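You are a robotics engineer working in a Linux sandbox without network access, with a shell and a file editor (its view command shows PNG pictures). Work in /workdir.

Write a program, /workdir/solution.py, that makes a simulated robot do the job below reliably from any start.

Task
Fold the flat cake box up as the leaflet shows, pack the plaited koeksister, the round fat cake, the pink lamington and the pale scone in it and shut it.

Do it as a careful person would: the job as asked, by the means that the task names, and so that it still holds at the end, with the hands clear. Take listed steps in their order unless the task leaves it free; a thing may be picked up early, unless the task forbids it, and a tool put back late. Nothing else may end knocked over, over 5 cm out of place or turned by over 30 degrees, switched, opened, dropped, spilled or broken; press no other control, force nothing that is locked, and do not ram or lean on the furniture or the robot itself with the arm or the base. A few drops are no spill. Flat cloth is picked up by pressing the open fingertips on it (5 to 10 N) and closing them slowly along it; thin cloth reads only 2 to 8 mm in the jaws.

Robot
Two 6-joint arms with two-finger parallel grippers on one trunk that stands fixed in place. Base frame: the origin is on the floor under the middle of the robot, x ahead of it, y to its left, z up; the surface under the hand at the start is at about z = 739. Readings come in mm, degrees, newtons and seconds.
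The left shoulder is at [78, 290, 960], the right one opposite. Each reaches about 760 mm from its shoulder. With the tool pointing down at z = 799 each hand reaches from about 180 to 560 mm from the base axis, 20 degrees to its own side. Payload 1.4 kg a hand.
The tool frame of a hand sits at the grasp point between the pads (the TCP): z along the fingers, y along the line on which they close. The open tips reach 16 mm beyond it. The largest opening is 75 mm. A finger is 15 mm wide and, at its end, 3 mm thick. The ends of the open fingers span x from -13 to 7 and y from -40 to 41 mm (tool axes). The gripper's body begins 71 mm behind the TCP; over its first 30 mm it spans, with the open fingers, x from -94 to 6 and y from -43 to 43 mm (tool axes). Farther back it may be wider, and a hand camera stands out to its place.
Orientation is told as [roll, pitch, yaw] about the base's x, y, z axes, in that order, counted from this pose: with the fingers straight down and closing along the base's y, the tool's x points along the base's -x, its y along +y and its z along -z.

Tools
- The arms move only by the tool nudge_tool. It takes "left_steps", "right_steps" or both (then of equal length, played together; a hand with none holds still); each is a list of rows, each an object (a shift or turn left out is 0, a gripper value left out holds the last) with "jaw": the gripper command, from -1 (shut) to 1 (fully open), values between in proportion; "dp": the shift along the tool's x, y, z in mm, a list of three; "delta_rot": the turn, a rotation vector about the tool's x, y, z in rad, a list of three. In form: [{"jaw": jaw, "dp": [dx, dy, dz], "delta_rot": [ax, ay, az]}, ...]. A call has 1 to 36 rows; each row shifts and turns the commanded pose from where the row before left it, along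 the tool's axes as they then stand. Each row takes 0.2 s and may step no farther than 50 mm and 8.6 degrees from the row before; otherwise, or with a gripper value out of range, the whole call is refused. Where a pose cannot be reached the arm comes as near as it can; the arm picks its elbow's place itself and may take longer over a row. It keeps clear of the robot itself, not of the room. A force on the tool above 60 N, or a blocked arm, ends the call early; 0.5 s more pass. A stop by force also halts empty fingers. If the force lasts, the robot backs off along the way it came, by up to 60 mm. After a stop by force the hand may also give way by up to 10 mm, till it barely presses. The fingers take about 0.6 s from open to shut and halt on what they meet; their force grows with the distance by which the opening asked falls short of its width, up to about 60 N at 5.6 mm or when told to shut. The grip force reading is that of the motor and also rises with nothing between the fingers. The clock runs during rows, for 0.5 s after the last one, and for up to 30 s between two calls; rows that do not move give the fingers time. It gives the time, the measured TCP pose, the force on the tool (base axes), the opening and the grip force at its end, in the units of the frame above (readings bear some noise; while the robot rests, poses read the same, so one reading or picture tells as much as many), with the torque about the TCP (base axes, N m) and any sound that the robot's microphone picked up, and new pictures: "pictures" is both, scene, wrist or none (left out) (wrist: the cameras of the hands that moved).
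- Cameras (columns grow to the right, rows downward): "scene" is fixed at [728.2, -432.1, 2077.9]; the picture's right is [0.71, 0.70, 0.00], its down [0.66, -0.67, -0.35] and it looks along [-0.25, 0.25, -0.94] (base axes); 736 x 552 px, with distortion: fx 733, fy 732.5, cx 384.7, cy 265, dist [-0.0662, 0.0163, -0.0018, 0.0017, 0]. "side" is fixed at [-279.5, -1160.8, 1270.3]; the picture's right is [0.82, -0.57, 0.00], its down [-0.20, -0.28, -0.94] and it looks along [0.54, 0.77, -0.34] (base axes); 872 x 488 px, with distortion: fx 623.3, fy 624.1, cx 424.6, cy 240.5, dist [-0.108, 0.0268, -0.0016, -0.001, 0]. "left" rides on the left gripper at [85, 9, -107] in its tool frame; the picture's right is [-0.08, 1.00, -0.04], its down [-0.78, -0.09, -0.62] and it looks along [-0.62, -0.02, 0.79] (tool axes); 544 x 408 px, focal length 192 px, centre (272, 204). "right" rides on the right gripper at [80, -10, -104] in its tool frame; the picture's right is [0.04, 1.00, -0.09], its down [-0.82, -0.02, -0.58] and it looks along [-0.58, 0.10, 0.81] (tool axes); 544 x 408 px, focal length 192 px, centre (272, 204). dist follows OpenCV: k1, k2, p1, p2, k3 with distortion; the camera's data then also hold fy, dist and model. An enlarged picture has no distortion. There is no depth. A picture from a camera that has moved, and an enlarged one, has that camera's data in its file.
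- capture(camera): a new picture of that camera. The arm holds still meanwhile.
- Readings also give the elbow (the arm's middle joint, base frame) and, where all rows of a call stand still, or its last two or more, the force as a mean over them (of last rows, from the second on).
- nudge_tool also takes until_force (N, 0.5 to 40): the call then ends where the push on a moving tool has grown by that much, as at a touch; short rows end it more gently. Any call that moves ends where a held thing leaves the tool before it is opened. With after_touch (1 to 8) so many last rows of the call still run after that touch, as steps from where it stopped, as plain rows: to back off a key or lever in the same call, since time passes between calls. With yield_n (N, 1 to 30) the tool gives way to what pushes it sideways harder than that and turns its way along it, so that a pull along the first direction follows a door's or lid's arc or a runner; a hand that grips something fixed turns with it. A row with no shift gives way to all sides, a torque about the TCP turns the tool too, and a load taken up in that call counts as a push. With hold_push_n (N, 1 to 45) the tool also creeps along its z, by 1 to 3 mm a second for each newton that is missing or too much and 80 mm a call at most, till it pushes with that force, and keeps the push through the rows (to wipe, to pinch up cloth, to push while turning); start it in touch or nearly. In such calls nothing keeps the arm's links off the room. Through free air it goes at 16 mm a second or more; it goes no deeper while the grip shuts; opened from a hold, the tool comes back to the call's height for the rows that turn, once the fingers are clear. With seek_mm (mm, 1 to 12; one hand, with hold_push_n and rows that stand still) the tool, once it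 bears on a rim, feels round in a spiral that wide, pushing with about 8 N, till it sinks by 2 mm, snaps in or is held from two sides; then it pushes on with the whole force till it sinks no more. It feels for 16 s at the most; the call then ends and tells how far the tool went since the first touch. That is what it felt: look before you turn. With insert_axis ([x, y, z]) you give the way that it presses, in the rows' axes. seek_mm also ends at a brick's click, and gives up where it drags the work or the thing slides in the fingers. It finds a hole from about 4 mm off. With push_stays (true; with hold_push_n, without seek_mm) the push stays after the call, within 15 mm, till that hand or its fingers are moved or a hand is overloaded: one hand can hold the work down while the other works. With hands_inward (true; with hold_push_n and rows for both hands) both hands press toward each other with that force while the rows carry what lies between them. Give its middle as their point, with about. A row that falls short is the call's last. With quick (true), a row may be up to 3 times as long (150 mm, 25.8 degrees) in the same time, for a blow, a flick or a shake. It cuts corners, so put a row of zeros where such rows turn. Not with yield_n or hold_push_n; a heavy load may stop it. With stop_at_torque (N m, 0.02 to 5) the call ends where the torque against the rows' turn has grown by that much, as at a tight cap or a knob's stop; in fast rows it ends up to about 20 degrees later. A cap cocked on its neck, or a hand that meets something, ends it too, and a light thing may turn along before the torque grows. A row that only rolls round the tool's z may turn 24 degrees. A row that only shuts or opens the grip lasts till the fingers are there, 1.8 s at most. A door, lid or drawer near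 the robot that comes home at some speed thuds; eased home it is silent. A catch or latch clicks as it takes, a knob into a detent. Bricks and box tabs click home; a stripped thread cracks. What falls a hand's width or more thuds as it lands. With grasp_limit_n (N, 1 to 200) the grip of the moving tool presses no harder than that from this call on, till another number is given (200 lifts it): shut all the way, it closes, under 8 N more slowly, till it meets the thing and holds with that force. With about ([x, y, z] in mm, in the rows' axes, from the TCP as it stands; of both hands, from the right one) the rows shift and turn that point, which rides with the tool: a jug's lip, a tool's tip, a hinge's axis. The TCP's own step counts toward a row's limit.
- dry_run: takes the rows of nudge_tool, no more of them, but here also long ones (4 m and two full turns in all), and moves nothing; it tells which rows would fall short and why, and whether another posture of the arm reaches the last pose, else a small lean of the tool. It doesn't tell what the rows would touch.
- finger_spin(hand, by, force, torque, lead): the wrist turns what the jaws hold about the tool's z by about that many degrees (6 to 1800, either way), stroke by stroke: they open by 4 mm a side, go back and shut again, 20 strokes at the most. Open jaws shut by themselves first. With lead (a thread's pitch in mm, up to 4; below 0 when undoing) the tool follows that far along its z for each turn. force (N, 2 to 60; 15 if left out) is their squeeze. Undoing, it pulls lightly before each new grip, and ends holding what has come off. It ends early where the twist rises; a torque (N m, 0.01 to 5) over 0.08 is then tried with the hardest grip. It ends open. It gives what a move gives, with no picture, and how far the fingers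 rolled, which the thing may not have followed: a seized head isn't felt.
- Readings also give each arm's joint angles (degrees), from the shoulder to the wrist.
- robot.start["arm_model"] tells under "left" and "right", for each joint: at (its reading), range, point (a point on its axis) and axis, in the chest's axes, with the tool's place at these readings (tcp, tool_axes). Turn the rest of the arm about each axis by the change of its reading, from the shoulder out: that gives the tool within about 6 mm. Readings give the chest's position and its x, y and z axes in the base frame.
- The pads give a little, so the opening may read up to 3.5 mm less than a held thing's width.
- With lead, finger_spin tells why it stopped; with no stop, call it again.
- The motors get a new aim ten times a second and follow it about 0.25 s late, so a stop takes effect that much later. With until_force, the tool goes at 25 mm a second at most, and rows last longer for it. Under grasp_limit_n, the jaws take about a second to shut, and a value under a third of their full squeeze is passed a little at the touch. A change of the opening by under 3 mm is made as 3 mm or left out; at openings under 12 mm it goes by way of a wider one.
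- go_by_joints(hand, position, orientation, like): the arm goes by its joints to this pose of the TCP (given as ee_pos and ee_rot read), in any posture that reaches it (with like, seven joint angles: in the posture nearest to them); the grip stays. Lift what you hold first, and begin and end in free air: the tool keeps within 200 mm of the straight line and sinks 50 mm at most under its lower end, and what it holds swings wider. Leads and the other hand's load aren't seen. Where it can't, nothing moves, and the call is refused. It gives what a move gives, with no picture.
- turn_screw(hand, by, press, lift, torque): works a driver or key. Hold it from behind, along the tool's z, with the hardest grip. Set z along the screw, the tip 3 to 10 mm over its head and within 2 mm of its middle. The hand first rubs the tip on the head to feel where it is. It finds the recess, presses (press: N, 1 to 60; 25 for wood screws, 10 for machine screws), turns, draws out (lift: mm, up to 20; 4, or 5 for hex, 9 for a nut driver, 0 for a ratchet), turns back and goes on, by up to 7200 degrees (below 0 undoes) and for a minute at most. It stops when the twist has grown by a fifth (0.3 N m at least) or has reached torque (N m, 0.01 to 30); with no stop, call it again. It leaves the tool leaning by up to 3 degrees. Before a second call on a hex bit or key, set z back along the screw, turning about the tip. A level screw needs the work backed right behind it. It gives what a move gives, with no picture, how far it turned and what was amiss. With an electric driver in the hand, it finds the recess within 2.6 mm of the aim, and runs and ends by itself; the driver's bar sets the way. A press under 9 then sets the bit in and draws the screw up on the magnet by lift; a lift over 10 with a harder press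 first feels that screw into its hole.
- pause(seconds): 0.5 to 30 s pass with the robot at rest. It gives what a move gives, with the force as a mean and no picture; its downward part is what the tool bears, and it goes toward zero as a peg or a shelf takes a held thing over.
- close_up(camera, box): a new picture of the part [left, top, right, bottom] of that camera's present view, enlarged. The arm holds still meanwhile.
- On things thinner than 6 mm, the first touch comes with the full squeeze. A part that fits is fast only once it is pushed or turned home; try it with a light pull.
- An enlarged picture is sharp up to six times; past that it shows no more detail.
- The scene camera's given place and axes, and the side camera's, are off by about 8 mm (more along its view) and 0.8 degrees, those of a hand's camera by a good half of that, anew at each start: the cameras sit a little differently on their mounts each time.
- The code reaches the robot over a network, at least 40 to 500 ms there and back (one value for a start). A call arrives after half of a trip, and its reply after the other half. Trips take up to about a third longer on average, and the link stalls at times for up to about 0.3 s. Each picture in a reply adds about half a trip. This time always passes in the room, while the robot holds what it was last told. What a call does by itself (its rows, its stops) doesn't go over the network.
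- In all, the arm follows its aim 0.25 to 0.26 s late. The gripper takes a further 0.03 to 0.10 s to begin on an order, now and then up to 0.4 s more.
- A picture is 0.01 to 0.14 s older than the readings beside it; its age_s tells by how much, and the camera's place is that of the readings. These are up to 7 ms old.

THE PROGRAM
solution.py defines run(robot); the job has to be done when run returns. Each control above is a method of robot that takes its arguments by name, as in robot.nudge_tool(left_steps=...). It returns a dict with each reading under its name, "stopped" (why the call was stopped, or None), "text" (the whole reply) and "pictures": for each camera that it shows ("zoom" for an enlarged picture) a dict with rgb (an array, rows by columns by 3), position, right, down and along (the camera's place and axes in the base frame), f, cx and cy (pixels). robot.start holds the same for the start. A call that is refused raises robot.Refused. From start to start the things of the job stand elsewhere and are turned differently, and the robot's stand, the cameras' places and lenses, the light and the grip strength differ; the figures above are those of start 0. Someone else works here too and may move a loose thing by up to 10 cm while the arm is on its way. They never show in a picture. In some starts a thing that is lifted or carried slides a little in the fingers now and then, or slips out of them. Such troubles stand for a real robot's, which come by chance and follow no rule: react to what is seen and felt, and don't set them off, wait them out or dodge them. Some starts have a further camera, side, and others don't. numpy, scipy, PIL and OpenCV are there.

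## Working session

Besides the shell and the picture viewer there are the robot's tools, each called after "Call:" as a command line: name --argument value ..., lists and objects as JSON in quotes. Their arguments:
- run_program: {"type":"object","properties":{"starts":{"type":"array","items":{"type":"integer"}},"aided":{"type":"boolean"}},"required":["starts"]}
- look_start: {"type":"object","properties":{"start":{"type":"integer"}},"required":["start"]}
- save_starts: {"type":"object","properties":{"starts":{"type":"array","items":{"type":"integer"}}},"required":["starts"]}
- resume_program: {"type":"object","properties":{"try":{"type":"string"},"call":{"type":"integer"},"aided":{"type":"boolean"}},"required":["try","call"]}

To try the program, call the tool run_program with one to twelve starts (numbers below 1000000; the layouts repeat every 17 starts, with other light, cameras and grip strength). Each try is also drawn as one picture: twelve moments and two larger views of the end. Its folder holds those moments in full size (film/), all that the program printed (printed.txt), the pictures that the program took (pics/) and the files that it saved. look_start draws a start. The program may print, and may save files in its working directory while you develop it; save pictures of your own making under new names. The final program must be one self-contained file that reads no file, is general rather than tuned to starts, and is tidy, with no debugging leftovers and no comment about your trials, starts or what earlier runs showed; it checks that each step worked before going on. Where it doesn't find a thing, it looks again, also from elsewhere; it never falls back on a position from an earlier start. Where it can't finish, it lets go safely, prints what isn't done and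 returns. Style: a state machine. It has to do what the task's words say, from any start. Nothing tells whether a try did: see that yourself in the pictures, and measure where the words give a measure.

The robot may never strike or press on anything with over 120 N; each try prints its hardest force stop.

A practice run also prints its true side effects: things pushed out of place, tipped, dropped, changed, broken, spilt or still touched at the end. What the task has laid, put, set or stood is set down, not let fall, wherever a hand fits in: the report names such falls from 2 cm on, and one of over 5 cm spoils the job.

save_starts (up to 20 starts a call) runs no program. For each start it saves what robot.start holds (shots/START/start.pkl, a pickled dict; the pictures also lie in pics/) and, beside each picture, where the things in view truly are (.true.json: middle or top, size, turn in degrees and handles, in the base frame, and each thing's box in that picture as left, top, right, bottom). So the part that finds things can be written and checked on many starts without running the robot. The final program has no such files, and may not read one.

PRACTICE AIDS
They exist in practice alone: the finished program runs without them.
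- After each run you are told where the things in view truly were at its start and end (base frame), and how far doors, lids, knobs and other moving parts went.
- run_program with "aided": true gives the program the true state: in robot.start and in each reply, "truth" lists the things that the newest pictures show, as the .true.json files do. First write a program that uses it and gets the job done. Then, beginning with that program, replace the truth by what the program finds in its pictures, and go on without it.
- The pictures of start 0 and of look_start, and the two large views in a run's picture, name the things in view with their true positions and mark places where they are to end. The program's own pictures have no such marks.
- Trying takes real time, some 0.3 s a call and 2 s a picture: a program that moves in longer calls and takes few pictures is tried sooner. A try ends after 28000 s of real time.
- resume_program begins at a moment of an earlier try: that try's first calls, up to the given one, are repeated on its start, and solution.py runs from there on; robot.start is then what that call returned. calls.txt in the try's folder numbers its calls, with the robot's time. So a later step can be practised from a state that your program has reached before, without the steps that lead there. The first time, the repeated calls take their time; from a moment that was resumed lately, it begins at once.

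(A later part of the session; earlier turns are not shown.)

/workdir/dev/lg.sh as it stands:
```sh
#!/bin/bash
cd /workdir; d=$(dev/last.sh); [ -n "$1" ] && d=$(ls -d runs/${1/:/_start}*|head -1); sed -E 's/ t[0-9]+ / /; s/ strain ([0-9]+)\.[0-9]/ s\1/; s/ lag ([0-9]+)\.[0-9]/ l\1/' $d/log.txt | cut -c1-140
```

```bash
cd /workdir && ls dev && wc -l dev/k*.py dev/x5.py dev/dbg.py && cat dev/mk.sh
```

```text
a1.py
a2.py
cal.pkl
dbg.py
e8.py
ed.py
fake.py
feas.py
grips.py
k1_geom.py
k2_vision.py
k3_motion.py
k4_scene.py
k4_track.py
k5_fold.py
k6_cakes.py
k7_job.py
last.sh
lf.sh
lg.sh
ll.sh
looks.pkl
lr.sh
ls.sh
mk.sh
mkset.py
mont.py
off.py
old
places.py
prys.py
res.py
sv.py
tt.py
tv.py
x4.py
x5.py
x6.py
   195 dev/k1_geom.py
   294 dev/k2_vision.py
   387 dev/k3_motion.py
   191 dev/k4_scene.py
   262 dev/k4_track.py
   382 dev/k5_fold.py
   191 dev/k6_cakes.py
   309 dev/k7_job.py
    26 dev/x5.py
    74 dev/dbg.py
  2311 total
#!/bin/bash
# dev/mk.sh exp.py : build solution.py from library + debug hooks + experiment (defines main(robot))
cd /workdir; cat dev/k[0-9]*_*.py dev/dbg.py "$@" > solution.py; python3 -m py_compile solution.py
```

```bash
cd /workdir && cat dev/x5.py dev/dbg.py dev/ls.sh
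```

```text
_track0=track
def track(box,views):
    prior=(box.pose.copy(),dict(box.folds));t=_tm.process_time();ok=_track0(box,views);q,T=box.__dict__.pop('last');s=f'see q{q:.2f} {_tm.process_time()-t:.0f}s'
    L=_REC[-1]['look']=dict(prior=prior,views=[(v.pose,v.palette.card,v.palette.table) for v in views],locked=box.locked,got=(box.pose.copy(),dict(T.folds)))
    if _TRUTH:
        L.update(W=job.W,true=(job.W@true_box(),true_folds()),fresh=[_SHORT[k[14:]] for k,t in _TRUTH.items() if k[14:] in _SHORT and t.get('n',0)>_N[0]-len(views)-1])
        d=inv(L['true'][0])@box.pose;d=np.r_[d[:2,3],bearing(d[:,0])]
        if np.abs(d).max()>2.5: s+=f' POSE{d}'
        s+=''.join(f" ERR:{_AB[k]}={T.folds[k]:.0f}({L['true'][1][k]:.0f})" for k in L['fresh'] if abs(T.folds[k]-L['true'][1][k])>(15 if k in('top','inner') else 5))
    else: s+=f" @{box.pose[0,3]:.0f},{box.pose[1,3]:.0f},{bearing(box.pose[:,0]):.0f}"+''.join(f" {_AB[k]}={T.folds[k]:.0f}" for k in _AB if abs(T.folds[k]-_SHOWN.get(k,0))>3);_SHOWN.update(T.folds)
    log(s);return ok
_turn0=Job.take_turn
def _turn(self,state,troubles):
    n=state.__name__;job.count[n]=job.count.get(n,0)+1
    s,t=_turn0(self,state,troubles);job.next=s and s.__name__
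    if n=='look_over' and _TRUTH: job.W=job.box.pose@inv(true_box());log('W',apply(job.W,true_box()[:3,3])-true_box()[:3,3],bearing(job.W[:,0]))
    mark(n if job.next!=n else f'{n}{job.count[n]}')
    if n==STOP and job.next!=n: raise SystemError('stop')
    return s,t
Job.take_turn=_turn
def main(robot):
    global job
    if _STATE: job.look_over=getattr(job,job.next);job.__dict__.setdefault('misses',0)
    else: job=Job(robot)
    job.count={};job.work()
STOP=None

import pickle as _pk, io as _io, base64 as _b64, zlib as _zl, time as _tm
np.set_printoptions(suppress=True, linewidth=200, precision=1)
_LOG=[];_REC=[];_TRUTH={};_MARKS={};_N=[0];_CAMS={};_STATE=_STATES=_CASE=None
def log(*a):
    t=' '.join(f'{x:.1f}' if isinstance(x,float) else str(x) for x in a)
    if t.startswith('  ') and _LOG: _LOG[-1]+=t[1:]
    else: _LOG.append(t)
def flush():
    open('log.txt','w').write('\n'.join(_LOG)+'\n');_pk.dump(_REC,open('rec.pkl','wb'));_pk.dump(_MARKS,open('marks.pkl','wb'))
_SHORT={'front wall':'front','wall top':'top','inner wall':'inner','back wall':'back','lid':'lid','lid flap':'flap','right side':'near side','left side':'far side','right front ear':'near front ear','left front ear':'far front ear','right back ear':'near back ear','left back ear':'far back ear','right lid wing':'near wing','left lid wing':'far wing'}
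_AB={'near side':'nS','far side':'fS','near front ear':'nFE','far front ear':'fFE','near back ear':'nBE','far back ear':'fBE','front':'F','top':'T','inner':'I','back':'B','lid':'L','near wing':'nW','far wing':'fW','flap':'Fl'}
_call0=Rig.call
def true_box():
    b=_TRUTH['flat cake box'];return pose(turn(Z,b['yaw']-180),np.array(b['centre'])-[0,0,1.5])
def true_folds():
    f={v:_TRUTH['flat cake box '+k]['now'] for k,v in _SHORT.items() if 'flat cake box '+k in _TRUTH}
    if 'lid' in f and _TRUTH['flat cake box lid'].get('n',0)>_TRUTH.get('flat cake box back wall',{}).get('n',-1):
        p=apply(inv(true_box()),_TRUTH['flat cake box lid']['centre']);a=f['lid']
        f['back']=round(np.degrees(np.arctan2(p[2]-1.5,-81.5-p[1])-np.arctan2(76*sind(a),51.2+76*cosd(a))),1)
    return f
_SHOWN={}
def _call(self,tool,**kw):
    r=_call0(self,tool,**kw);_N[0]+=1
    tr={t['name']:dict(t,n=_N[0]) for t in (r.get('truth') or [])};_TRUTH.update(tr)
    _REC.append(dict(n=_N[0],t=r.get('t'),tool=tool,kw={k:v for k,v in kw.items() if 'steps' not in k},truth=dict(_TRUTH),fresh=list(tr),text=r['text'],arms={s:dict(q=a.q,aim=a.aim,lead=a.lead,pose=a.pose,mount=a.mount,force=a.force,width=a.width,errors=a.errors) for s,a in self.arms.items()}))
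    if tool not in('capture','close_up'):
        s=f"#{_N[0]} t{r['t']:.0f}"
        B=getattr(globals().get('job'),'W',np.eye(4))@true_box() if 'flat cake box' in _TRUTH else job.box.pose if getattr(globals().get('job'),'box',None) else np.eye(4)
        for h,a in self.arms.items():
            if h+'_steps' not in kw and a.grip>2 and a.width>3: s+=f" ({h[0]} w{a.width:.0f} g{a.grip:.0f})"
            if h+'_steps' in kw or kw.get('hand')==h: s+=f" {h[0]}{apply(inv(B)@a.pose,TIP).round().astype(int)} F{(a.force@B[:3,:3]).round().astype(int)} w{a.width:.0f}"+(f" g{a.grip:.0f}" if a.grip>1 else '')
        if 'flat cake box' in tr:
            b=tr['flat cake box'];u=f" |{b['centre'][0]:.0f},{b['centre'][1]:.0f} y{wrap(b['yaw']-180):.0f}"+(f" TILT{b['tilt']}" if b.get('tilt') else '')
            if _SHOWN.get('box')!=u: s+=u;_SHOWN['box']=u
        for k,v in true_folds().items():
            if abs(v-_SHOWN.get(k,0))>0.9: s+=f" {_AB[k]}{v:.0f}";_SHOWN[k]=v
        if r['stopped']: s+=' STOP:'+str(r['stopped'])[:60]
        for l in r['text'].split('\n'):
            if 'sound' in l or 'heard' in l or 'short' in l: s+=' !'+l[:80]
        log(' '.join(s.split()).replace('[ ','['))
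    return r
Rig.call=_call
def mark(label):
    class P(_pk.Pickler):
        def persistent_id(s,o):
            if o is job.rig.robot: return ('robot',)
            if o is job.rig.reply: return ('reply',)
            if isinstance(o,type) and o.__module__==__name__: return ('class',o.__name__)
            if isinstance(o,np.ndarray) and o.ndim==3 and o.size>100000: return ('zeros',o.shape)
    f=_io.BytesIO();P(f).dump((job,_TRUTH,_CAMS,_N[0]));_MARKS[label]=(_N[0],_b64.b64encode(_zl.compress(f.getvalue())).decode());log('==',label,_N[0],'cpu',_tm.process_time());flush()
def restore(robot):
    global job
    class U(_pk.Unpickler):
        def persistent_load(s,p): return robot if p[0]=='robot' else robot.start if p[0]=='reply' else globals()[p[1]] if p[0]=='class' else np.zeros(p[1],np.float32)
    job,t,c,_N[0]=U(_io.BytesIO(_zl.decompress(_b64.b64decode(_STATE)))).load();_TRUTH.update(t);_CAMS.update(c)
    for a in job.rig.arms.values():
        if 'left_ee_pos' in robot.start: a.note(robot.start)
def snap(cam='side',at=(0,0,30),size=420):
    v=_CAMS[cam];p=apply(true_box() if _TRUTH else job.box.pose,at);c=v.project(p);h=size/2*v.focal[0]/np.linalg.norm(p-v.pose[:3,3]);S=np.array(v.rgb.shape[1::-1]);d=h*S/S[0]
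    c=np.clip(c,d,S-d);return job.rig.look(cam,np.r_[c-d,c+d])
def run(robot):
    import traceback
    global _STATE,_CASE
    if _STATES: now=robot.pause(seconds=0.5)['t'];_CASE,_STATE=_STATES[min(_STATES,key=lambda t:abs(t-now))]
    try:
        if _STATE: restore(robot);_N[0]+=1;log('CASE',_CASE)
        else: _CAMS.update({k:View(v) for k,v in robot.start['pictures'].items()})
        _TRUTH.update({t['name']:t for t in (robot.start.get('truth') or [])})
        main(robot)
    except Exception: log(traceback.format_exc());print(traceback.format_exc()[-300:])
    finally:
        try: mark('end')
        finally: flush()
#!/bin/bash
# short log: fold changes only; ls.sh run [from-mark]
/workdir/dev/lg.sh $1 | awk -v m="$2" 'm==""||$2==m{f=1} f' | awk '/^#/{for(i=2;i<=NF;i++) if($i~/^(nS|fS|[nf][FB]E|F|T|I|nW|fW|Fl|B|L)-?[0-9]+$/||$i~/TILT/||$i~/STOP/||$i~/click/) printf "%s ",$i; else if($i~/^\|/) p=$i" "$(i+1); next} /^stance/{printf "[%s] ",($3~/^[a-z]/?$4:$3); next} /^see/{if(NF>3||substr($2,2)<0.4) printf "<%s> ",substr($0,5); next} /^pin/{next} /^==/{print p,$1,$2,$3;p="";next} {print}'
```

```bash
cd /workdir && dev/mk.sh dev/x5.py && time python3 dev/fake.py 3 2>&1 | tail -5; tail -5 /tmp/fake/log.txt | cut -c1-200
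```

```text
Not done: sighting the right arm; sighting the left arm; standing the sides up; turning the ears in; locking the front wall; folding the lid's wings; folding the flap and raising the back wall; packing the cakes; putting the tray back; shutting the lid; seating the lid
blank [ 477.6 -199.4  739.9] -26.4
== learn_right5 134 cpu 10.0
#135 t227 l[-358 287 274] F[-1 0 0] w75
#136 t227 r[-180 -88 201] F[0 0 0] w75
== end 136 cpu 10.2
real	0m10.225s
user	0m10.053s
sys	0m0.263s
```

```bash
cd /workdir && cat dev/k7_job.py
```

```text
# ---------------------------------------------------------------- the job

FOLDING_PLACE, PACKING_PLACE = (412.0, -240.0, 0.0), (402.0, -135.0, -2.0)
# Where a hand can't get at a crease, the box is slid to these changes of its place in turn.
PLACE_CHANGES = ((0, 0, 0), (12, 0, 3), (-14, 0, 0), (25, -35, 0), (-10, 35, -3))
# For each state: how many turns it may take, and what isn't done if the job ends there.
STATES = {"look_over": (4, "finding the box, the tray and the leaflet"), "learn_right": (5, "sighting the right arm"),
          "learn_left": (5, "sighting the left arm"), "fold_sides": (32, "standing the sides up"),
          "fold_ears": (18, "turning the ears in"), "fold_front": (32, "locking the front wall"),
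          "fold_wings": (26, "folding the lid's wings"), "raise_back": (14, "folding the flap and raising the back wall"),
          "pack": (20, "packing the cakes"), "put_tray_back": (6, "putting the tray back"), "shut": (7, "shutting the lid"),
          "check_lid": (10, "seating the lid")}


class Job:
    """The state machine. Each state is a method that does one step, checks it, and gives the next state."""

    def __init__(self, robot):
        self.rig = Rig(robot)
        self.left, self.right = self.rig.left, self.rig.right
        self.box = Box(shifted(slid(FOLDING_PLACE), TABLE_Z * Z))
        self.folds = self.box.folds
        self.room = Room(self.rig, self.box)
        self.hands, self.packer = Hands(self.rig, self.room, self.box), Packer(self.rig, self.room)
        self.corner = self.tray_home = None
        self.places, self.slides, self.misses = {}, 0, 0

    def work(self):
        """Go through the states; after trouble, let go, look again and take the same state anew."""
        state, turns, troubles = self.look_over, Counter(), 0
        while state and turns[state] < STATES[state.__name__][0] and troubles < 5:
            turns[state] += 1
            state, troubles = self.take_turn(state, troubles)
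        with contextlib.suppress(Trouble):
            self.let_go()
            self.stand_aside(self.box.points())
        if state:
            undone = list(STATES.values())[list(STATES).index(state.__name__):]
            print("Not done:", "; ".join(what for _, what in undone))
        else:
            print("The box is folded, packed and shut.")

    def take_turn(self, state, troubles):
        """Gives the next state, and how many turns in a row have ended in trouble."""
        try:
            if troubles:
                self.let_go()
                if self.left.sightings:
                    self.see_box()
            following = state()
        except Trouble as trouble:
            print("Trouble in %s: %s" % (STATES[state.__name__][1], trouble))
            log('TROUBLE',trouble)
            self.misses += isinstance(trouble, OutOfReach)
            return state, troubles + 1
        if following != state:
            self.misses = 0
        return following, 0

    def let_go(self):
        for arm in (self.left, self.right):
            self.room.let_go(arm)
            self.rig.settle(arm)

    # ---- looking

    def stand_aside(self, points, arms=None):
        for arm in arms or (self.right, self.left):
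            step = self.room.lookout(arm, points)
            if np.abs(arm.aim_at(step) - arm.aim).max() > 8:
                self.room.go(arm, step, grasp_limit_n=FULL_GRIP)

    def see_blank(self):
        """Find the flat blank anew; tells whether it lies as it was thought to."""
        self.stand_aside(self.box.points())
        view = self.rig.look("scene", self.box.points(110))
        camera = fit_camera_to_blank(view, inv(search_blank(view, self.box.pose[2, 3])[0]) @ view.pose, level=True)
        if camera is None:
            raise Trouble("the flat box isn't to be seen")
        before, self.box.pose = self.box.pose, view.pose @ inv(camera)
        log('blank',self.box.pose[:3,3],bearing(self.box.pose[:,0]))
        return np.less(gap(before, self.box.pose), (1.5, 0.5)).all()

    def see_box(self, arms=None):
        """See where the box is and how it is folded; where it isn't found, or not all of it, look again."""
        arms, margin = arms or (self.right, self.left), 40
        for _ in range(4):
            self.stand_aside(self.box.points(margin - 40), arms)
            views = [self.rig.look(name, self.box.points(margin)) for name in ("scene", *(arm.side for arm in arms))]
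            before, found = self.box.points(), track(self.box, views)
            if found and margin == 40 and np.abs(self.box.points() - before).max() < 50:
                return
            margin = 40 if found else 200
        raise Trouble("the box isn't to be seen")

    def see_cakes(self):
        """Find the tray and the cakes anew; where the scene camera misses a cake, the hands' cameras look too."""
        z, fixtures = self.box.pose[2, 3], self.room.fixtures
        around = np.concatenate([apply(fixtures["tray"].pose, lifted(outline_samples(rectangle(TRAY_SIZE + more), 50)[0], 20))
                                 for more in (-90, 0, 200)] + [apply(self.box.pose, lifted(outline_samples(rectangle(140), 30)[0], 20))])
        self.stand_aside(around)
        cakes, kinds = [], [kind for kind, _ in CAKE_SEATS]
        for name in ("scene", *SIDES):
            view = self.rig.look(name, around + 60 * unit(around - around.mean(0)))
            if name == "scene":
                fixtures["tray"] = find_tray(view, self.corner, fixtures["tray"])
            blocks = self.room.blocks(("bottom", "tray", "wall", *range(len(CAKE_SEATS)))) + list(map(cake_block, cakes))
            for cake in find_cakes(view, kinds, z + CARD, around.min(0) - 100, around.max(0) + 100, blocks):
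                cakes.append(cake)
                kinds.remove(cake.kind)
            if not kinds:
                break
        else:
            raise Trouble("the %s isn't to be seen" % kinds[0])
        for k, cake in enumerate(cakes):
            on_tray = (np.abs(apply(inv(fixtures["tray"].pose), cake.pose[:3, 3])) < fixtures["tray"].half).all()
            cake.pose[2, 3] = z + (TRAY_FLOOR if on_tray else CARD)
            fixtures[k] = cake_block(cake)
        return cakes

    # ---- states

    def look_over(self):
        self.stand_aside(np.array(list(itertools.product(range(270, 700, 70), range(-560, 400, 80), [TABLE_Z]))))
        scene, whole = self.rig.cameras["scene"], self.rig.look("scene")
        self.box.pose = search_blank(whole, TABLE_Z)[0]
        view = self.rig.look("scene", self.box.points(45))
        camera = fit_camera_to_blank(view, inv(self.box.pose) @ view.pose)
        if camera is None:
            raise Trouble("the flat box isn't to be seen")
        seen = view.pose @ inv(camera)
        self.box.pose = pose(turn(Z, bearing(seen[:, 0])), (*seen[:2, 3], (2 * TABLE_Z + seen[2, 3]) / 3))
        whole.pose = scene.pose = self.box.pose @ camera
        whole.palette = scene.palette = Palette.of_blank(view, camera)
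        self.corner, self.room.fixtures = find_fixtures(whole, self.box.pose[2, 3])
        return self.learn_right

    def learn(self, arm, count):
        """Have an arm see the blank from so many places; what it saw while the blank was moved doesn't count."""
        kept = list(arm.sightings)
        survey(self.room, arm, np.r_[FOLDING_PLACE[:2], self.box.pose[2, 3]], count - len(kept))
        if not self.see_blank():
            arm.sightings = kept
            fit_arm(arm)
        return len(arm.sightings) >= 0.7 * count

    def learn_right(self):
        return self.learn_left if self.learn(self.right, 12) else self.learn_right

    def learn_left(self):
        return self.fold_sides if self.learn(self.left, 10) else self.learn_left

    def put_in_place(self, liked):
        """Slide the box by a standing side wall to a place near the liked one, if it isn't there; tells whether it was slid."""
        walls = [name for name in WALLS if self.folds[name] > 53]
        wanted = tuple(np.add(liked, PLACE_CHANGES[self.misses % len(PLACE_CHANGES)]))
        cramped = self.misses and wanted not in self.places
        if wanted not in self.places:
            pried = (-137, 0) if liked == FOLDING_PLACE else (-124.5, -220)
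            self.places = {wanted: Place(self.box, self.room.fixtures, self.corner,
                                         np.r_[apply(self.right.foot, (*wanted[:2], TABLE_Z))[:2], wanted[2]], pried)}
        place = self.places[wanted]
        self.slides = self.slides + 1 if walls and (cramped or not place.suits(self.box.pose)) and self.slides < 2 else 0
        if not self.slides:
            return False
        log('place',place.pose[:3,3],bearing(place.pose[:,0]))
        first_that_works(walls, lambda name: self.hands.slide(self.right, name, place.pose))
        self.see_box()
        return True

    def stand_up(self, names):
        """Take the panel that is furthest on one step toward standing upright; tells whether all stand."""
        def step(name):
            if self.folds[name] < 53:
                self.hands.pry(self.right, name)
            else:
                self.hands.flatten(self.right, name, 170, 6)

        names = sorted((name for name in names if self.folds[name] < 90), key=lambda name: -round(self.folds[name] / 10))
        if names:
            first_that_works(names, step)
            self.see_box()
        return not names

    def fold_sides(self):
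        done = not self.put_in_place(FOLDING_PLACE) and self.stand_up(WALLS)
        return self.fold_ears if done else self.fold_sides

    def fold_ears(self):
        ears = [name for name in EARS if self.folds[name] < 83]
        if not ears:
            return self.fold_front
        if not self.put_in_place(FOLDING_PLACE):
            self.hands.swing_ear(self.right, ears[0], 158, 6)
            self.see_box()
        return self.fold_ears

    def fold_front(self):
        self.box.locked = self.rig.clicks > 0 and self.folds["front"] > 80 and self.folds["top"] + self.folds["inner"] > 165
        if self.box.locked:
            return self.fold_wings
        if self.put_in_place(FOLDING_PLACE if self.folds["front"] < 42 else PACKING_PLACE):
            return self.fold_front
        if self.folds["front"] < 8 and self.hands.slope("top") < 24:
            self.hands.pry(self.right, "top", 88)
        elif self.folds["front"] < 8 and self.hands.slope("top") < 62:
            self.hands.crease_inner(self.right)
        elif self.folds["front"] < 42:
            self.hands.pry(self.right, "front")
        else:
            self.hands.roll_in(self.left, self.right, lambda: self.see_box([self.right]))
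        self.see_box()
        return self.fold_front

    def fold_wings(self):
        done = not self.put_in_place(PACKING_PLACE) and self.stand_up(WINGS)
        return self.raise_back if done else self.fold_wings

    def raise_back(self):
        if self.folds["back"] > 18:
            return self.pack
        if self.put_in_place(PACKING_PLACE):
            return self.raise_back
        if self.folds["flap"] < 38:
            self.hands.pry(self.right, "flap", 100)
        else:
            out = self.hands.pin(self.left, (-10, 20), itertools.product((150, 180), (20, 28, 36)))
            self.hands.raise_lid(self.right)
            self.rig.move(self.left, out, 15)
        self.see_box()
        return self.raise_back

    def pack(self):
        loose = dict(enumerate(self.see_cakes()))
        seats = []
        for kind, place in CAKE_SEATS:
            seat = self.box.pose @ pose(p=(*place, CARD))
            on_it = [k for k, cake in loose.items() if cake.kind == kind and gap(cake.pose, seat)[0] < 20]
            if on_it:
                del loose[on_it[0]]
            else:
                seats.append((kind, seat))
        strays = [k for k, cake in loose.items() if (np.abs(apply(inv(self.box.pose), cake.pose[:3, 3])) < EAR_Y).all()]
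        moves = [(k, seat) for k, (kind, seat) in itertools.product(strays, seats) if loose[k].kind == kind]
        moves += [(k, seat) for (kind, seat), k in itertools.product(seats, loose) if loose[k].kind == kind and k not in strays]
        for arm, (k, seat) in itertools.product((self.left, self.right), moves):
            block = self.room.fixtures.pop(k)
            holds = self.packer.plan(arm, loose[k], seat)
            if holds:
                self.packer.carry(arm, loose[k], *holds)
                self.see_box()
                return self.pack
            self.room.fixtures[k] = block
        if len(strays) == len(loose):
            return self.put_tray_back
        tray = self.room.fixtures["tray"].pose
        self.tray_home = tray if self.tray_home is None else self.tray_home
        self.packer.shift_tray(self.left, shifted(tray, 70 * unit((ARM_FOOT["left"] - tray[:3, 3]) * (1, 1, 0))))
        return self.pack

    def put_tray_back(self):
        tray = self.room.fixtures["tray"].pose
        if self.tray_home is not None:
            home = min((self.tray_home, self.tray_home @ slid((0, 0, 180))), key=lambda T: gap(T, tray)[1])
            if np.greater(gap(tray, home), (20, 10)).any():
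                self.packer.shift_tray(self.left, home)
                self.see_cakes()
                return self.put_tray_back
        return self.shut

    def shut(self):
        if self.put_in_place(PACKING_PLACE):
            return self.shut
        hands, left, right = self.hands, self.left, self.right
        out = hands.pin_front(left)
        stance = hands.lower_lid(right)
        self.rig.move(left, out, 12)
        self.see_box([left])
        out = hands.tuck_flap(left)
        stance.frame = hands.crease_frame("back")
        hands.roll_lid(right, stance, (74, 79, 82))
        self.rig.guide(left, out, 60)
        hands.press_home(right, stance, 82)
        self.see_box()
        return self.check_lid

    def check_lid(self):
        slope = 180 - self.folds["back"] - self.folds["lid"]
        if slope > 18:
            return self.shut
        if slope > 3 or self.folds["back"] < 84:
            self.hands.press_again(self.right)
            self.see_box()
            return self.check_lid
        if min(self.folds[name] for name in ("flap", *WINGS)) < 50:
            raise Trouble("the flap or a wing is outside the box")
        return None


def first_that_works(names, step):
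    """Take the step for the first of the names at which the hand can get."""
    for name in names[:-1]:
        try:
            return step(name)
        except OutOfReach:
            continue
    return step(names[-1])
```

```bash
cd /workdir && cat dev/fake.py; grep -v '^#' /tmp/fake/log.txt | cut -c1-160 | head -40
```

```text
"""Offline smoke test: runs solution.py against a robot that tracks perfectly and touches nothing."""
import runpy,pickle,sys,numpy as np,glob,json,os,copy
from scipy.spatial.transform import Rotation as Ro
s=int(sys.argv[1]) if len(sys.argv)>1 else 4
class Robot:
    class Refused(Exception): pass
    lim=200
    def __init__(r):
        r.start=pickle.load(open(f'/workdir/shots/{s}/start.pkl','rb'));r.start['truth']=[t for f in glob.glob(f'/workdir/shots/{s}/pics/*.true.json') for t in json.load(open(f))['things']]
        r.s=dict(r.start);r.s.update(text='',stopped=None)
    def nudge_tool(r,**k):
        D=np.diag([-1.,1,-1]);r.s=dict(r.s);r.lim=k.get('grasp_limit_n',r.lim)
        for h in('left','right'):
            for row in k.get(h+'_steps',[]):
                assert np.linalg.norm(row['dp'])<=50*(3 if k.get('quick') else 1) and np.degrees(np.linalg.norm(row['delta_rot']))<=8.6*(3 if k.get('quick') else 1),row
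                R=Ro.from_euler('xyz',r.s[h+'_ee_rot'],degrees=True).as_matrix()@D
                r.s[h+'_ee_pos']=r.s[h+'_ee_pos']+R@row['dp'];r.s[h+'_ee_rot']=Ro.from_matrix(R@Ro.from_rotvec(row['delta_rot']).as_matrix()@D).as_euler('xyz',degrees=True)
                r.s[h+'_width']=(row['jaw']+1)*37.5 or 50*(r.lim==10);r.s['t']+=.2
        r.s['t']+=.7;return r.s
    def go_by_joints(r,**k): return r.s
    def pause(r,seconds): r.s['t']+=seconds;return r.s
    def capture(r,camera): return r.s
    def close_up(r,camera,box): return dict(r.s,pictures={'zoom':r.s['pictures'][camera]})
os.makedirs('/tmp/fake',exist_ok=True);os.chdir('/tmp/fake')
g={'__name__':'sol'};exec(compile(open('/workdir/solution.py').read(),'/workdir/solution.py','exec'),g);rb=Robot()
if g.get('_STATE'):
    st=rb.start;rb.start={};g['restore'](rb)
    for h,a in g['job'].rig.arms.items():
        rb.s[h+'_ee_pos']=a.command[:3,3];rb.s[h+'_ee_rot']=Ro.from_matrix(a.command[:3,:3]@np.diag([-1.,1,-1])).as_euler('xyz',degrees=True)
    rb.s['truth']=list(g['_TRUTH'].values());rb.start=rb.s
g['run'](rb)
tray 7.1 leaf 8.1
W [4.6 4.6 0.4] 0.6
== look_over 4 cpu 1.4
blank [ 477.6 -199.4  739.9] -26.4
== learn_right1 30 cpu 3.1
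blank [ 477.6 -199.4  739.9] -26.4
== learn_right2 56 cpu 4.9
blank [ 477.6 -199.4  739.9] -26.4
== learn_right3 82 cpu 6.6
blank [ 477.6 -199.4  739.9] -26.4
== learn_right4 108 cpu 8.3
blank [ 477.6 -199.4  739.9] -26.4
== learn_right5 134 cpu 10.0
== end 136 cpu 10.2
```

Call:
run_program --starts '[1,2,3,4,5,6,7,8,9,10,11,13]' --aided true

```text
start 1: the program ran to its end; ended at 1501 s after 676 calls; force stops 0; side effects: none; picture: runs/070_start1/film.png
truly, at the start (base frame, mm): flat cake box middle [426.0, -342.0, 749.0], turned -172.0 degrees; plaited koeksister middle [651.0, 99.0, 761.0], turned -180.0 degrees; flat cake box inside top [427.0, -344.0, 751.0], turned -172.0 degrees; round fat cake middle [747.0, -108.0, 766.0], turned -147.0 degrees; pink lamington middle [719.0, -52.0, 766.0], turned -142.0 degrees; pale scone middle [674.0, 20.0, 766.0], turned 75.0 degrees; flat cake box right front ear middle [301.0, -251.0, 749.0], turned to -0.0 degrees (shut 90.0, open 0.0); flat cake box front wall middle [412.0, -236.0, 749.0], turned to -0.0 degrees (shut 90.0, open 0.0); flat cake box wall top middle [408.0, -207.0, 749.0], turned to -0.0 degrees (shut 90.0, open 0.0); flat cake box inner wall middle [404.0, -179.0, 749.0], turned to -0.0 degrees (shut 90.0, open 0.0); flat cake box right side middle [315.0, -358.0, 749.0], turned to 0.0 degrees (shut 90.0, open 0.0); flat cake box left front ear middle [523.0, -220.0, 749.0], turned to -0.0 degrees (shut 90.0, open 0.0); flat cake box right back ear middle [330.0, -463.0, 749.0], turned to 0.0 degrees (shut 90.0, open 0.0); flat cake box left side middle [538.0, -327.0, 749.0], turned to 0.0 degrees (shut 90.0, open 0.0); flat cake box back wall middle [441.0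, -448.0, 749.0], turned to -0.0 degrees (shut 90.0, open 0.0); flat cake box left back ear middle [552.0, -433.0, 749.0], turned to 0.0 degrees (shut 90.0, open 0.0)
truly, at the end (base frame, mm): flat cake box middle [402.0, -120.0, 749.0], turned -180.0 degrees; plaited koeksister middle [372.0, -95.0, 760.0], turned -178.0 degrees; flat cake box inside top [402.0, -122.0, 751.0], turned -180.0 degrees; round fat cake middle [363.0, -161.0, 765.0], turned -107.0 degrees; pink lamington middle [448.0, -92.0, 765.0], turned -90.0 degrees; pale scone middle [438.0, -154.0, 765.0], turned 68.0 degrees; flat cake box right lid wing middle [321.0, -124.0, 780.0], turned to 93.5 degrees (shut 90.0, open 0.0); flat cake box right back ear middle [344.0, -199.0, 774.0], turned to 89.5 degrees (shut 90.0, open 0.0); flat cake box right side middle [316.0, -120.0, 775.0], turned to 90.6 degrees (shut 90.0, open 0.0); flat cake box lid middle [402.0, -127.0, 800.0], turned to 92.5 degrees (shut 90.0, open 0.0); flat cake box back wall middle [402.0, -203.0, 775.0], turned to 87.5 degrees (shut 90.0, open 0.0); flat cake box right front ear middle [345.0, -42.0, 774.0], turned to 89.6 degrees (shut 90.0, open 0.0); flat cake box wall top middle [402.0, -42.0, 801.0], turned to 78.8 degrees (shut 90.0, open 0.0); flat cake box lid flap middle [402.0, -50.0, 779.0], turned to 87.2 degrees (shut 90.0, open 0.0); flat cake box left back ear middle [460.0, -199.0, 774.0], turned to 89.5 degrees (shut 90.0, open 0.0); flat cake box inner wall middle [402.0, -46.0, 776.0], turned to 100.2 degrees (shut 90.0, open 0.0)
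truly, parts that move: flat cake box right front ear turns from 90 (shut) to 0 (open) degrees: -0 at the start, -78.2 to 157.1 on the way, 89.6 at the end; flat cake box front wall turns from 90 (shut) to 0 (open) degrees: -0 at the start, -3.4 to 90.6 on the way, 89.6 at the end; flat cake box wall top turns from 90 (shut) to 0 (open) degrees: -0 at the start, -0.5 to 84.1 on the way, 78.8 at the end; flat cake box inner wall turns from 90 (shut) to 0 (open) degrees: -0 at the start, -0.1 to 136.9 on the way, 100.2 at the end; flat cake box right side turns from 90 (shut) to 0 (open) degrees: 0 at the start, 0 to 160.8 on the way, 90.6 at the end; flat cake box left front ear turns from 90 (shut) to 0 (open) degrees: -0 at the start, -55.8 to 150.3 on the way, 89.6 at the end; flat cake box right back ear turns from 90 (shut) to 0 (open) degrees: 0 at the start, -78.2 to 157.5 on the way, 89.5 at the end; flat cake box left side turns from 90 (shut) to 0 (open) degrees: 0 at the start, 0 to 156.6 on the way, 90.4 at the end
Trouble in folding the lid's wings: the right hand can't get at the near wing
The box is folded, packed and shut.

start 2: the program ran to its end; ended at 1668 s after 746 calls; force stops 0; side effects: none; picture: runs/070_start2/film.png
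truly, at the start (base frame, mm): flat cake box middle [440.0, -336.0, 746.0], turned -160.0 degrees; plaited koeksister middle [653.0, 31.0, 758.0], turned -113.0 degrees; flat cake box inside top [441.0, -338.0, 748.0], turned -160.0 degrees; round fat cake middle [463.0, 109.0, 762.0], turned -59.0 degrees; pink lamington middle [546.0, 112.0, 761.0], turned 124.0 degrees; pale scone middle [577.0, 49.0, 762.0], turned 4.0 degrees; flat cake box inner wall middle [383.0, -182.0, 746.0], turned to -0.0 degrees (shut 90.0, open 0.0); flat cake box wall top middle [393.0, -209.0, 746.0], turned to -0.0 degrees (shut 90.0, open 0.0); flat cake box right front ear middle [298.0, -274.0, 746.0], turned to -0.0 degrees (shut 90.0, open 0.0); flat cake box front wall middle [403.0, -236.0, 746.0], turned to -0.0 degrees (shut 90.0, open 0.0); flat cake box right side middle [335.0, -375.0, 746.0], turned to 0.0 degrees (shut 90.0, open 0.0); flat cake box left front ear middle [508.0, -197.0, 746.0], turned to -0.0 degrees (shut 90.0, open 0.0); flat cake box left side middle [545.0, -298.0, 746.0], turned to 0.0 degrees (shut 90.0, open 0.0); flat cake box right back ear middle [372.0, -475.0, 746.0], turned to 0.0 degrees (shut 90.0, open 0.0); flat cake box back wall middle [477.0, -437.0, 746.0], turned to -0.0 degrees (shut 90.0, open 0.0); flat cake box left back ear middle [582.0, -398.0, 746.0], turned to 0.0 degrees (shut 90.0, open 0.0)
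truly, at the end (base frame, mm): flat cake box middle [404.0, -119.0, 746.0], turned 177.0 degrees; plaited koeksister middle [378.0, -93.0, 757.0], turned 176.0 degrees; flat cake box inside top [404.0, -120.0, 748.0], turned 177.0 degrees; round fat cake middle [366.0, -153.0, 761.0], turned -91.0 degrees; pink lamington middle [458.0, -94.0, 760.0], turned 177.0 degrees; pale scone middle [438.0, -158.0, 761.0], turned -2.0 degrees; flat cake box right front ear middle [351.0, -37.0, 772.0], turned to 89.6 degrees (shut 90.0, open 0.0); flat cake box right back ear middle [342.0, -194.0, 772.0], turned to 89.5 degrees (shut 90.0, open 0.0); flat cake box wall top middle [408.0, -40.0, 798.0], turned to 80.0 degrees (shut 90.0, open 0.0); flat cake box front wall middle [409.0, -37.0, 772.0], turned to 89.5 degrees (shut 90.0, open 0.0); flat cake box lid flap middle [408.0, -48.0, 779.0], turned to 88.2 degrees (shut 90.0, open 0.0); flat cake box back wall middle [400.0, -201.0, 772.0], turned to 87.5 degrees (shut 90.0, open 0.0); flat cake box inner wall middle [408.0, -44.0, 773.0], turned to 99.1 degrees (shut 90.0, open 0.0); flat cake box right side middle [318.0, -114.0, 772.0], turned to 90.1 degrees (shut 90.0, open 0.0); flat cake box right lid wing middle [325.0, -118.0, 779.0], turned to 97.1 degrees (shut 90.0, open 0.0); flat cake box left front ear middle [466.0, -43.0, 772.0], turned to 89.6 degrees (shut 90.0, open 0.0)
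truly, parts that move: flat cake box inner wall turns from 90 (shut) to 0 (open) degrees: -0 at the start, -0.3 to 134.3 on the way, 99.1 at the end; flat cake box wall top turns from 90 (shut) to 0 (open) degrees: -0 at the start, -0.3 to 81.3 on the way, 80 at the end; flat cake box right front ear turns from 90 (shut) to 0 (open) degrees: -0 at the start, -78.9 to 157.9 on the way, 89.6 at the end; flat cake box front wall turns from 90 (shut) to 0 (open) degrees: -0 at the start, -1.3 to 91.3 on the way, 89.5 at the end; flat cake box right side turns from 90 (shut) to 0 (open) degrees: 0 at the start, 0 to 162 on the way, 90.1 at the end; flat cake box left front ear turns from 90 (shut) to 0 (open) degrees: -0 at the start, -76.7 to 156.3 on the way, 89.6 at the end; flat cake box left side turns from 90 (shut) to 0 (open) degrees: 0 at the start, 0 to 160.5 on the way, 89.6 at the end; flat cake box right back ear turns from 90 (shut) to 0 (open) degrees: 0 at the start, -78.9 to 156.7 on the way, 89.5 at the end
Trouble in packing the cakes: the right arm can't reach [600.  71. 820.]
The box is folded, packed and shut.

start 3: the program ran to its end; ended at 1653 s after 756 calls; force stops 0; side effects: cake lamington broken; picture: runs/070_start3/film.png
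truly, at the start (base frame, mm): flat cake box middle [473.0, -204.0, 741.0], turned 153.0 degrees; plaited koeksister middle [720.0, 63.0, 753.0], turned -69.0 degrees; flat cake box inside top [473.0, -206.0, 742.0], turned 153.0 degrees; round fat cake middle [653.0, 80.0, 757.0], turned 106.0 degrees; pink lamington middle [593.0, 143.0, 758.0], turned -46.0 degrees; pale scone middle [519.0, 159.0, 756.0], turned -23.0 degrees; flat cake box right back ear middle [325.0, -249.0, 741.0], turned to 0.0 degrees (shut 90.0, open 0.0); flat cake box right side middle [373.0, -154.0, 741.0], turned to 0.0 degrees (shut 90.0, open 0.0); flat cake box back wall middle [425.0, -300.0, 741.0], turned to -0.0 degrees (shut 90.0, open 0.0); flat cake box right lid wing middle [287.0, -348.0, 741.0], turned to 0.0 degrees (shut 90.0, open 0.0); flat cake box lid middle [379.0, -391.0, 741.0], turned to 0.0 degrees (shut 90.0, open 0.0); flat cake box right front ear middle [422.0, -58.0, 741.0], turned to -0.0 degrees (shut 90.0, open 0.0); flat cake box front wall middle [522.0, -108.0, 741.0], turned to -0.0 degrees (shut 90.0, open 0.0); flat cake box left back ear middle [525.0, -350.0, 741.0], turned to 0.0 degrees (shut 90.0, open 0.0); flat cake box left side middle [574.0, -255.0, 741.0], turned to -0.0 degrees (shut 90.0, open 0.0); flat cake box wall top middle [534.0, -83.0, 741.0], turned to -0.0 degrees (shut 90.0, open 0.0)
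truly, at the end (base frame, mm): flat cake box middle [418.0, -110.0, 741.0], turned 177.0 degrees; plaited koeksister middle [392.0, -84.0, 752.0], turned -3.0 degrees; flat cake box inside top [418.0, -111.0, 742.0], turned 177.0 degrees; round fat cake middle [378.0, -145.0, 756.0], turned 23.0 degrees; pink lamington middle [471.0, -84.0, 756.0], turned -3.0 degrees; pale scone middle [453.0, -152.0, 755.0], turned -34.0 degrees; flat cake box right back ear middle [356.0, -185.0, 767.0], turned to 89.6 degrees (shut 90.0, open 0.0); flat cake box right lid wing middle [339.0, -109.0, 772.0], turned to 97.8 degrees (shut 90.0, open 0.0); flat cake box right side middle [331.0, -105.0, 766.0], turned to 89.2 degrees (shut 90.0, open 0.0); flat cake box lid middle [418.0, -117.0, 792.0], turned to 92.2 degrees (shut 90.0, open 0.0); flat cake box back wall middle [414.0, -192.0, 766.0], turned to 87.6 degrees (shut 90.0, open 0.0); flat cake box right front ear middle [365.0, -28.0, 767.0], turned to 89.6 degrees (shut 90.0, open 0.0); flat cake box left back ear middle [472.0, -191.0, 767.0], turned to 89.6 degrees (shut 90.0, open 0.0); flat cake box wall top middle [422.0, -31.0, 792.0], turned to 81.2 degrees (shut 90.0, open 0.0); flat cake box lid flap middle [422.0, -40.0, 771.0], turned to 87.4 degrees (shut 90.0, open 0.0); flat cake box inner wall middle [422.0, -35.0, 768.0], turned to 97.9 degrees (shut 90.0, open 0.0)
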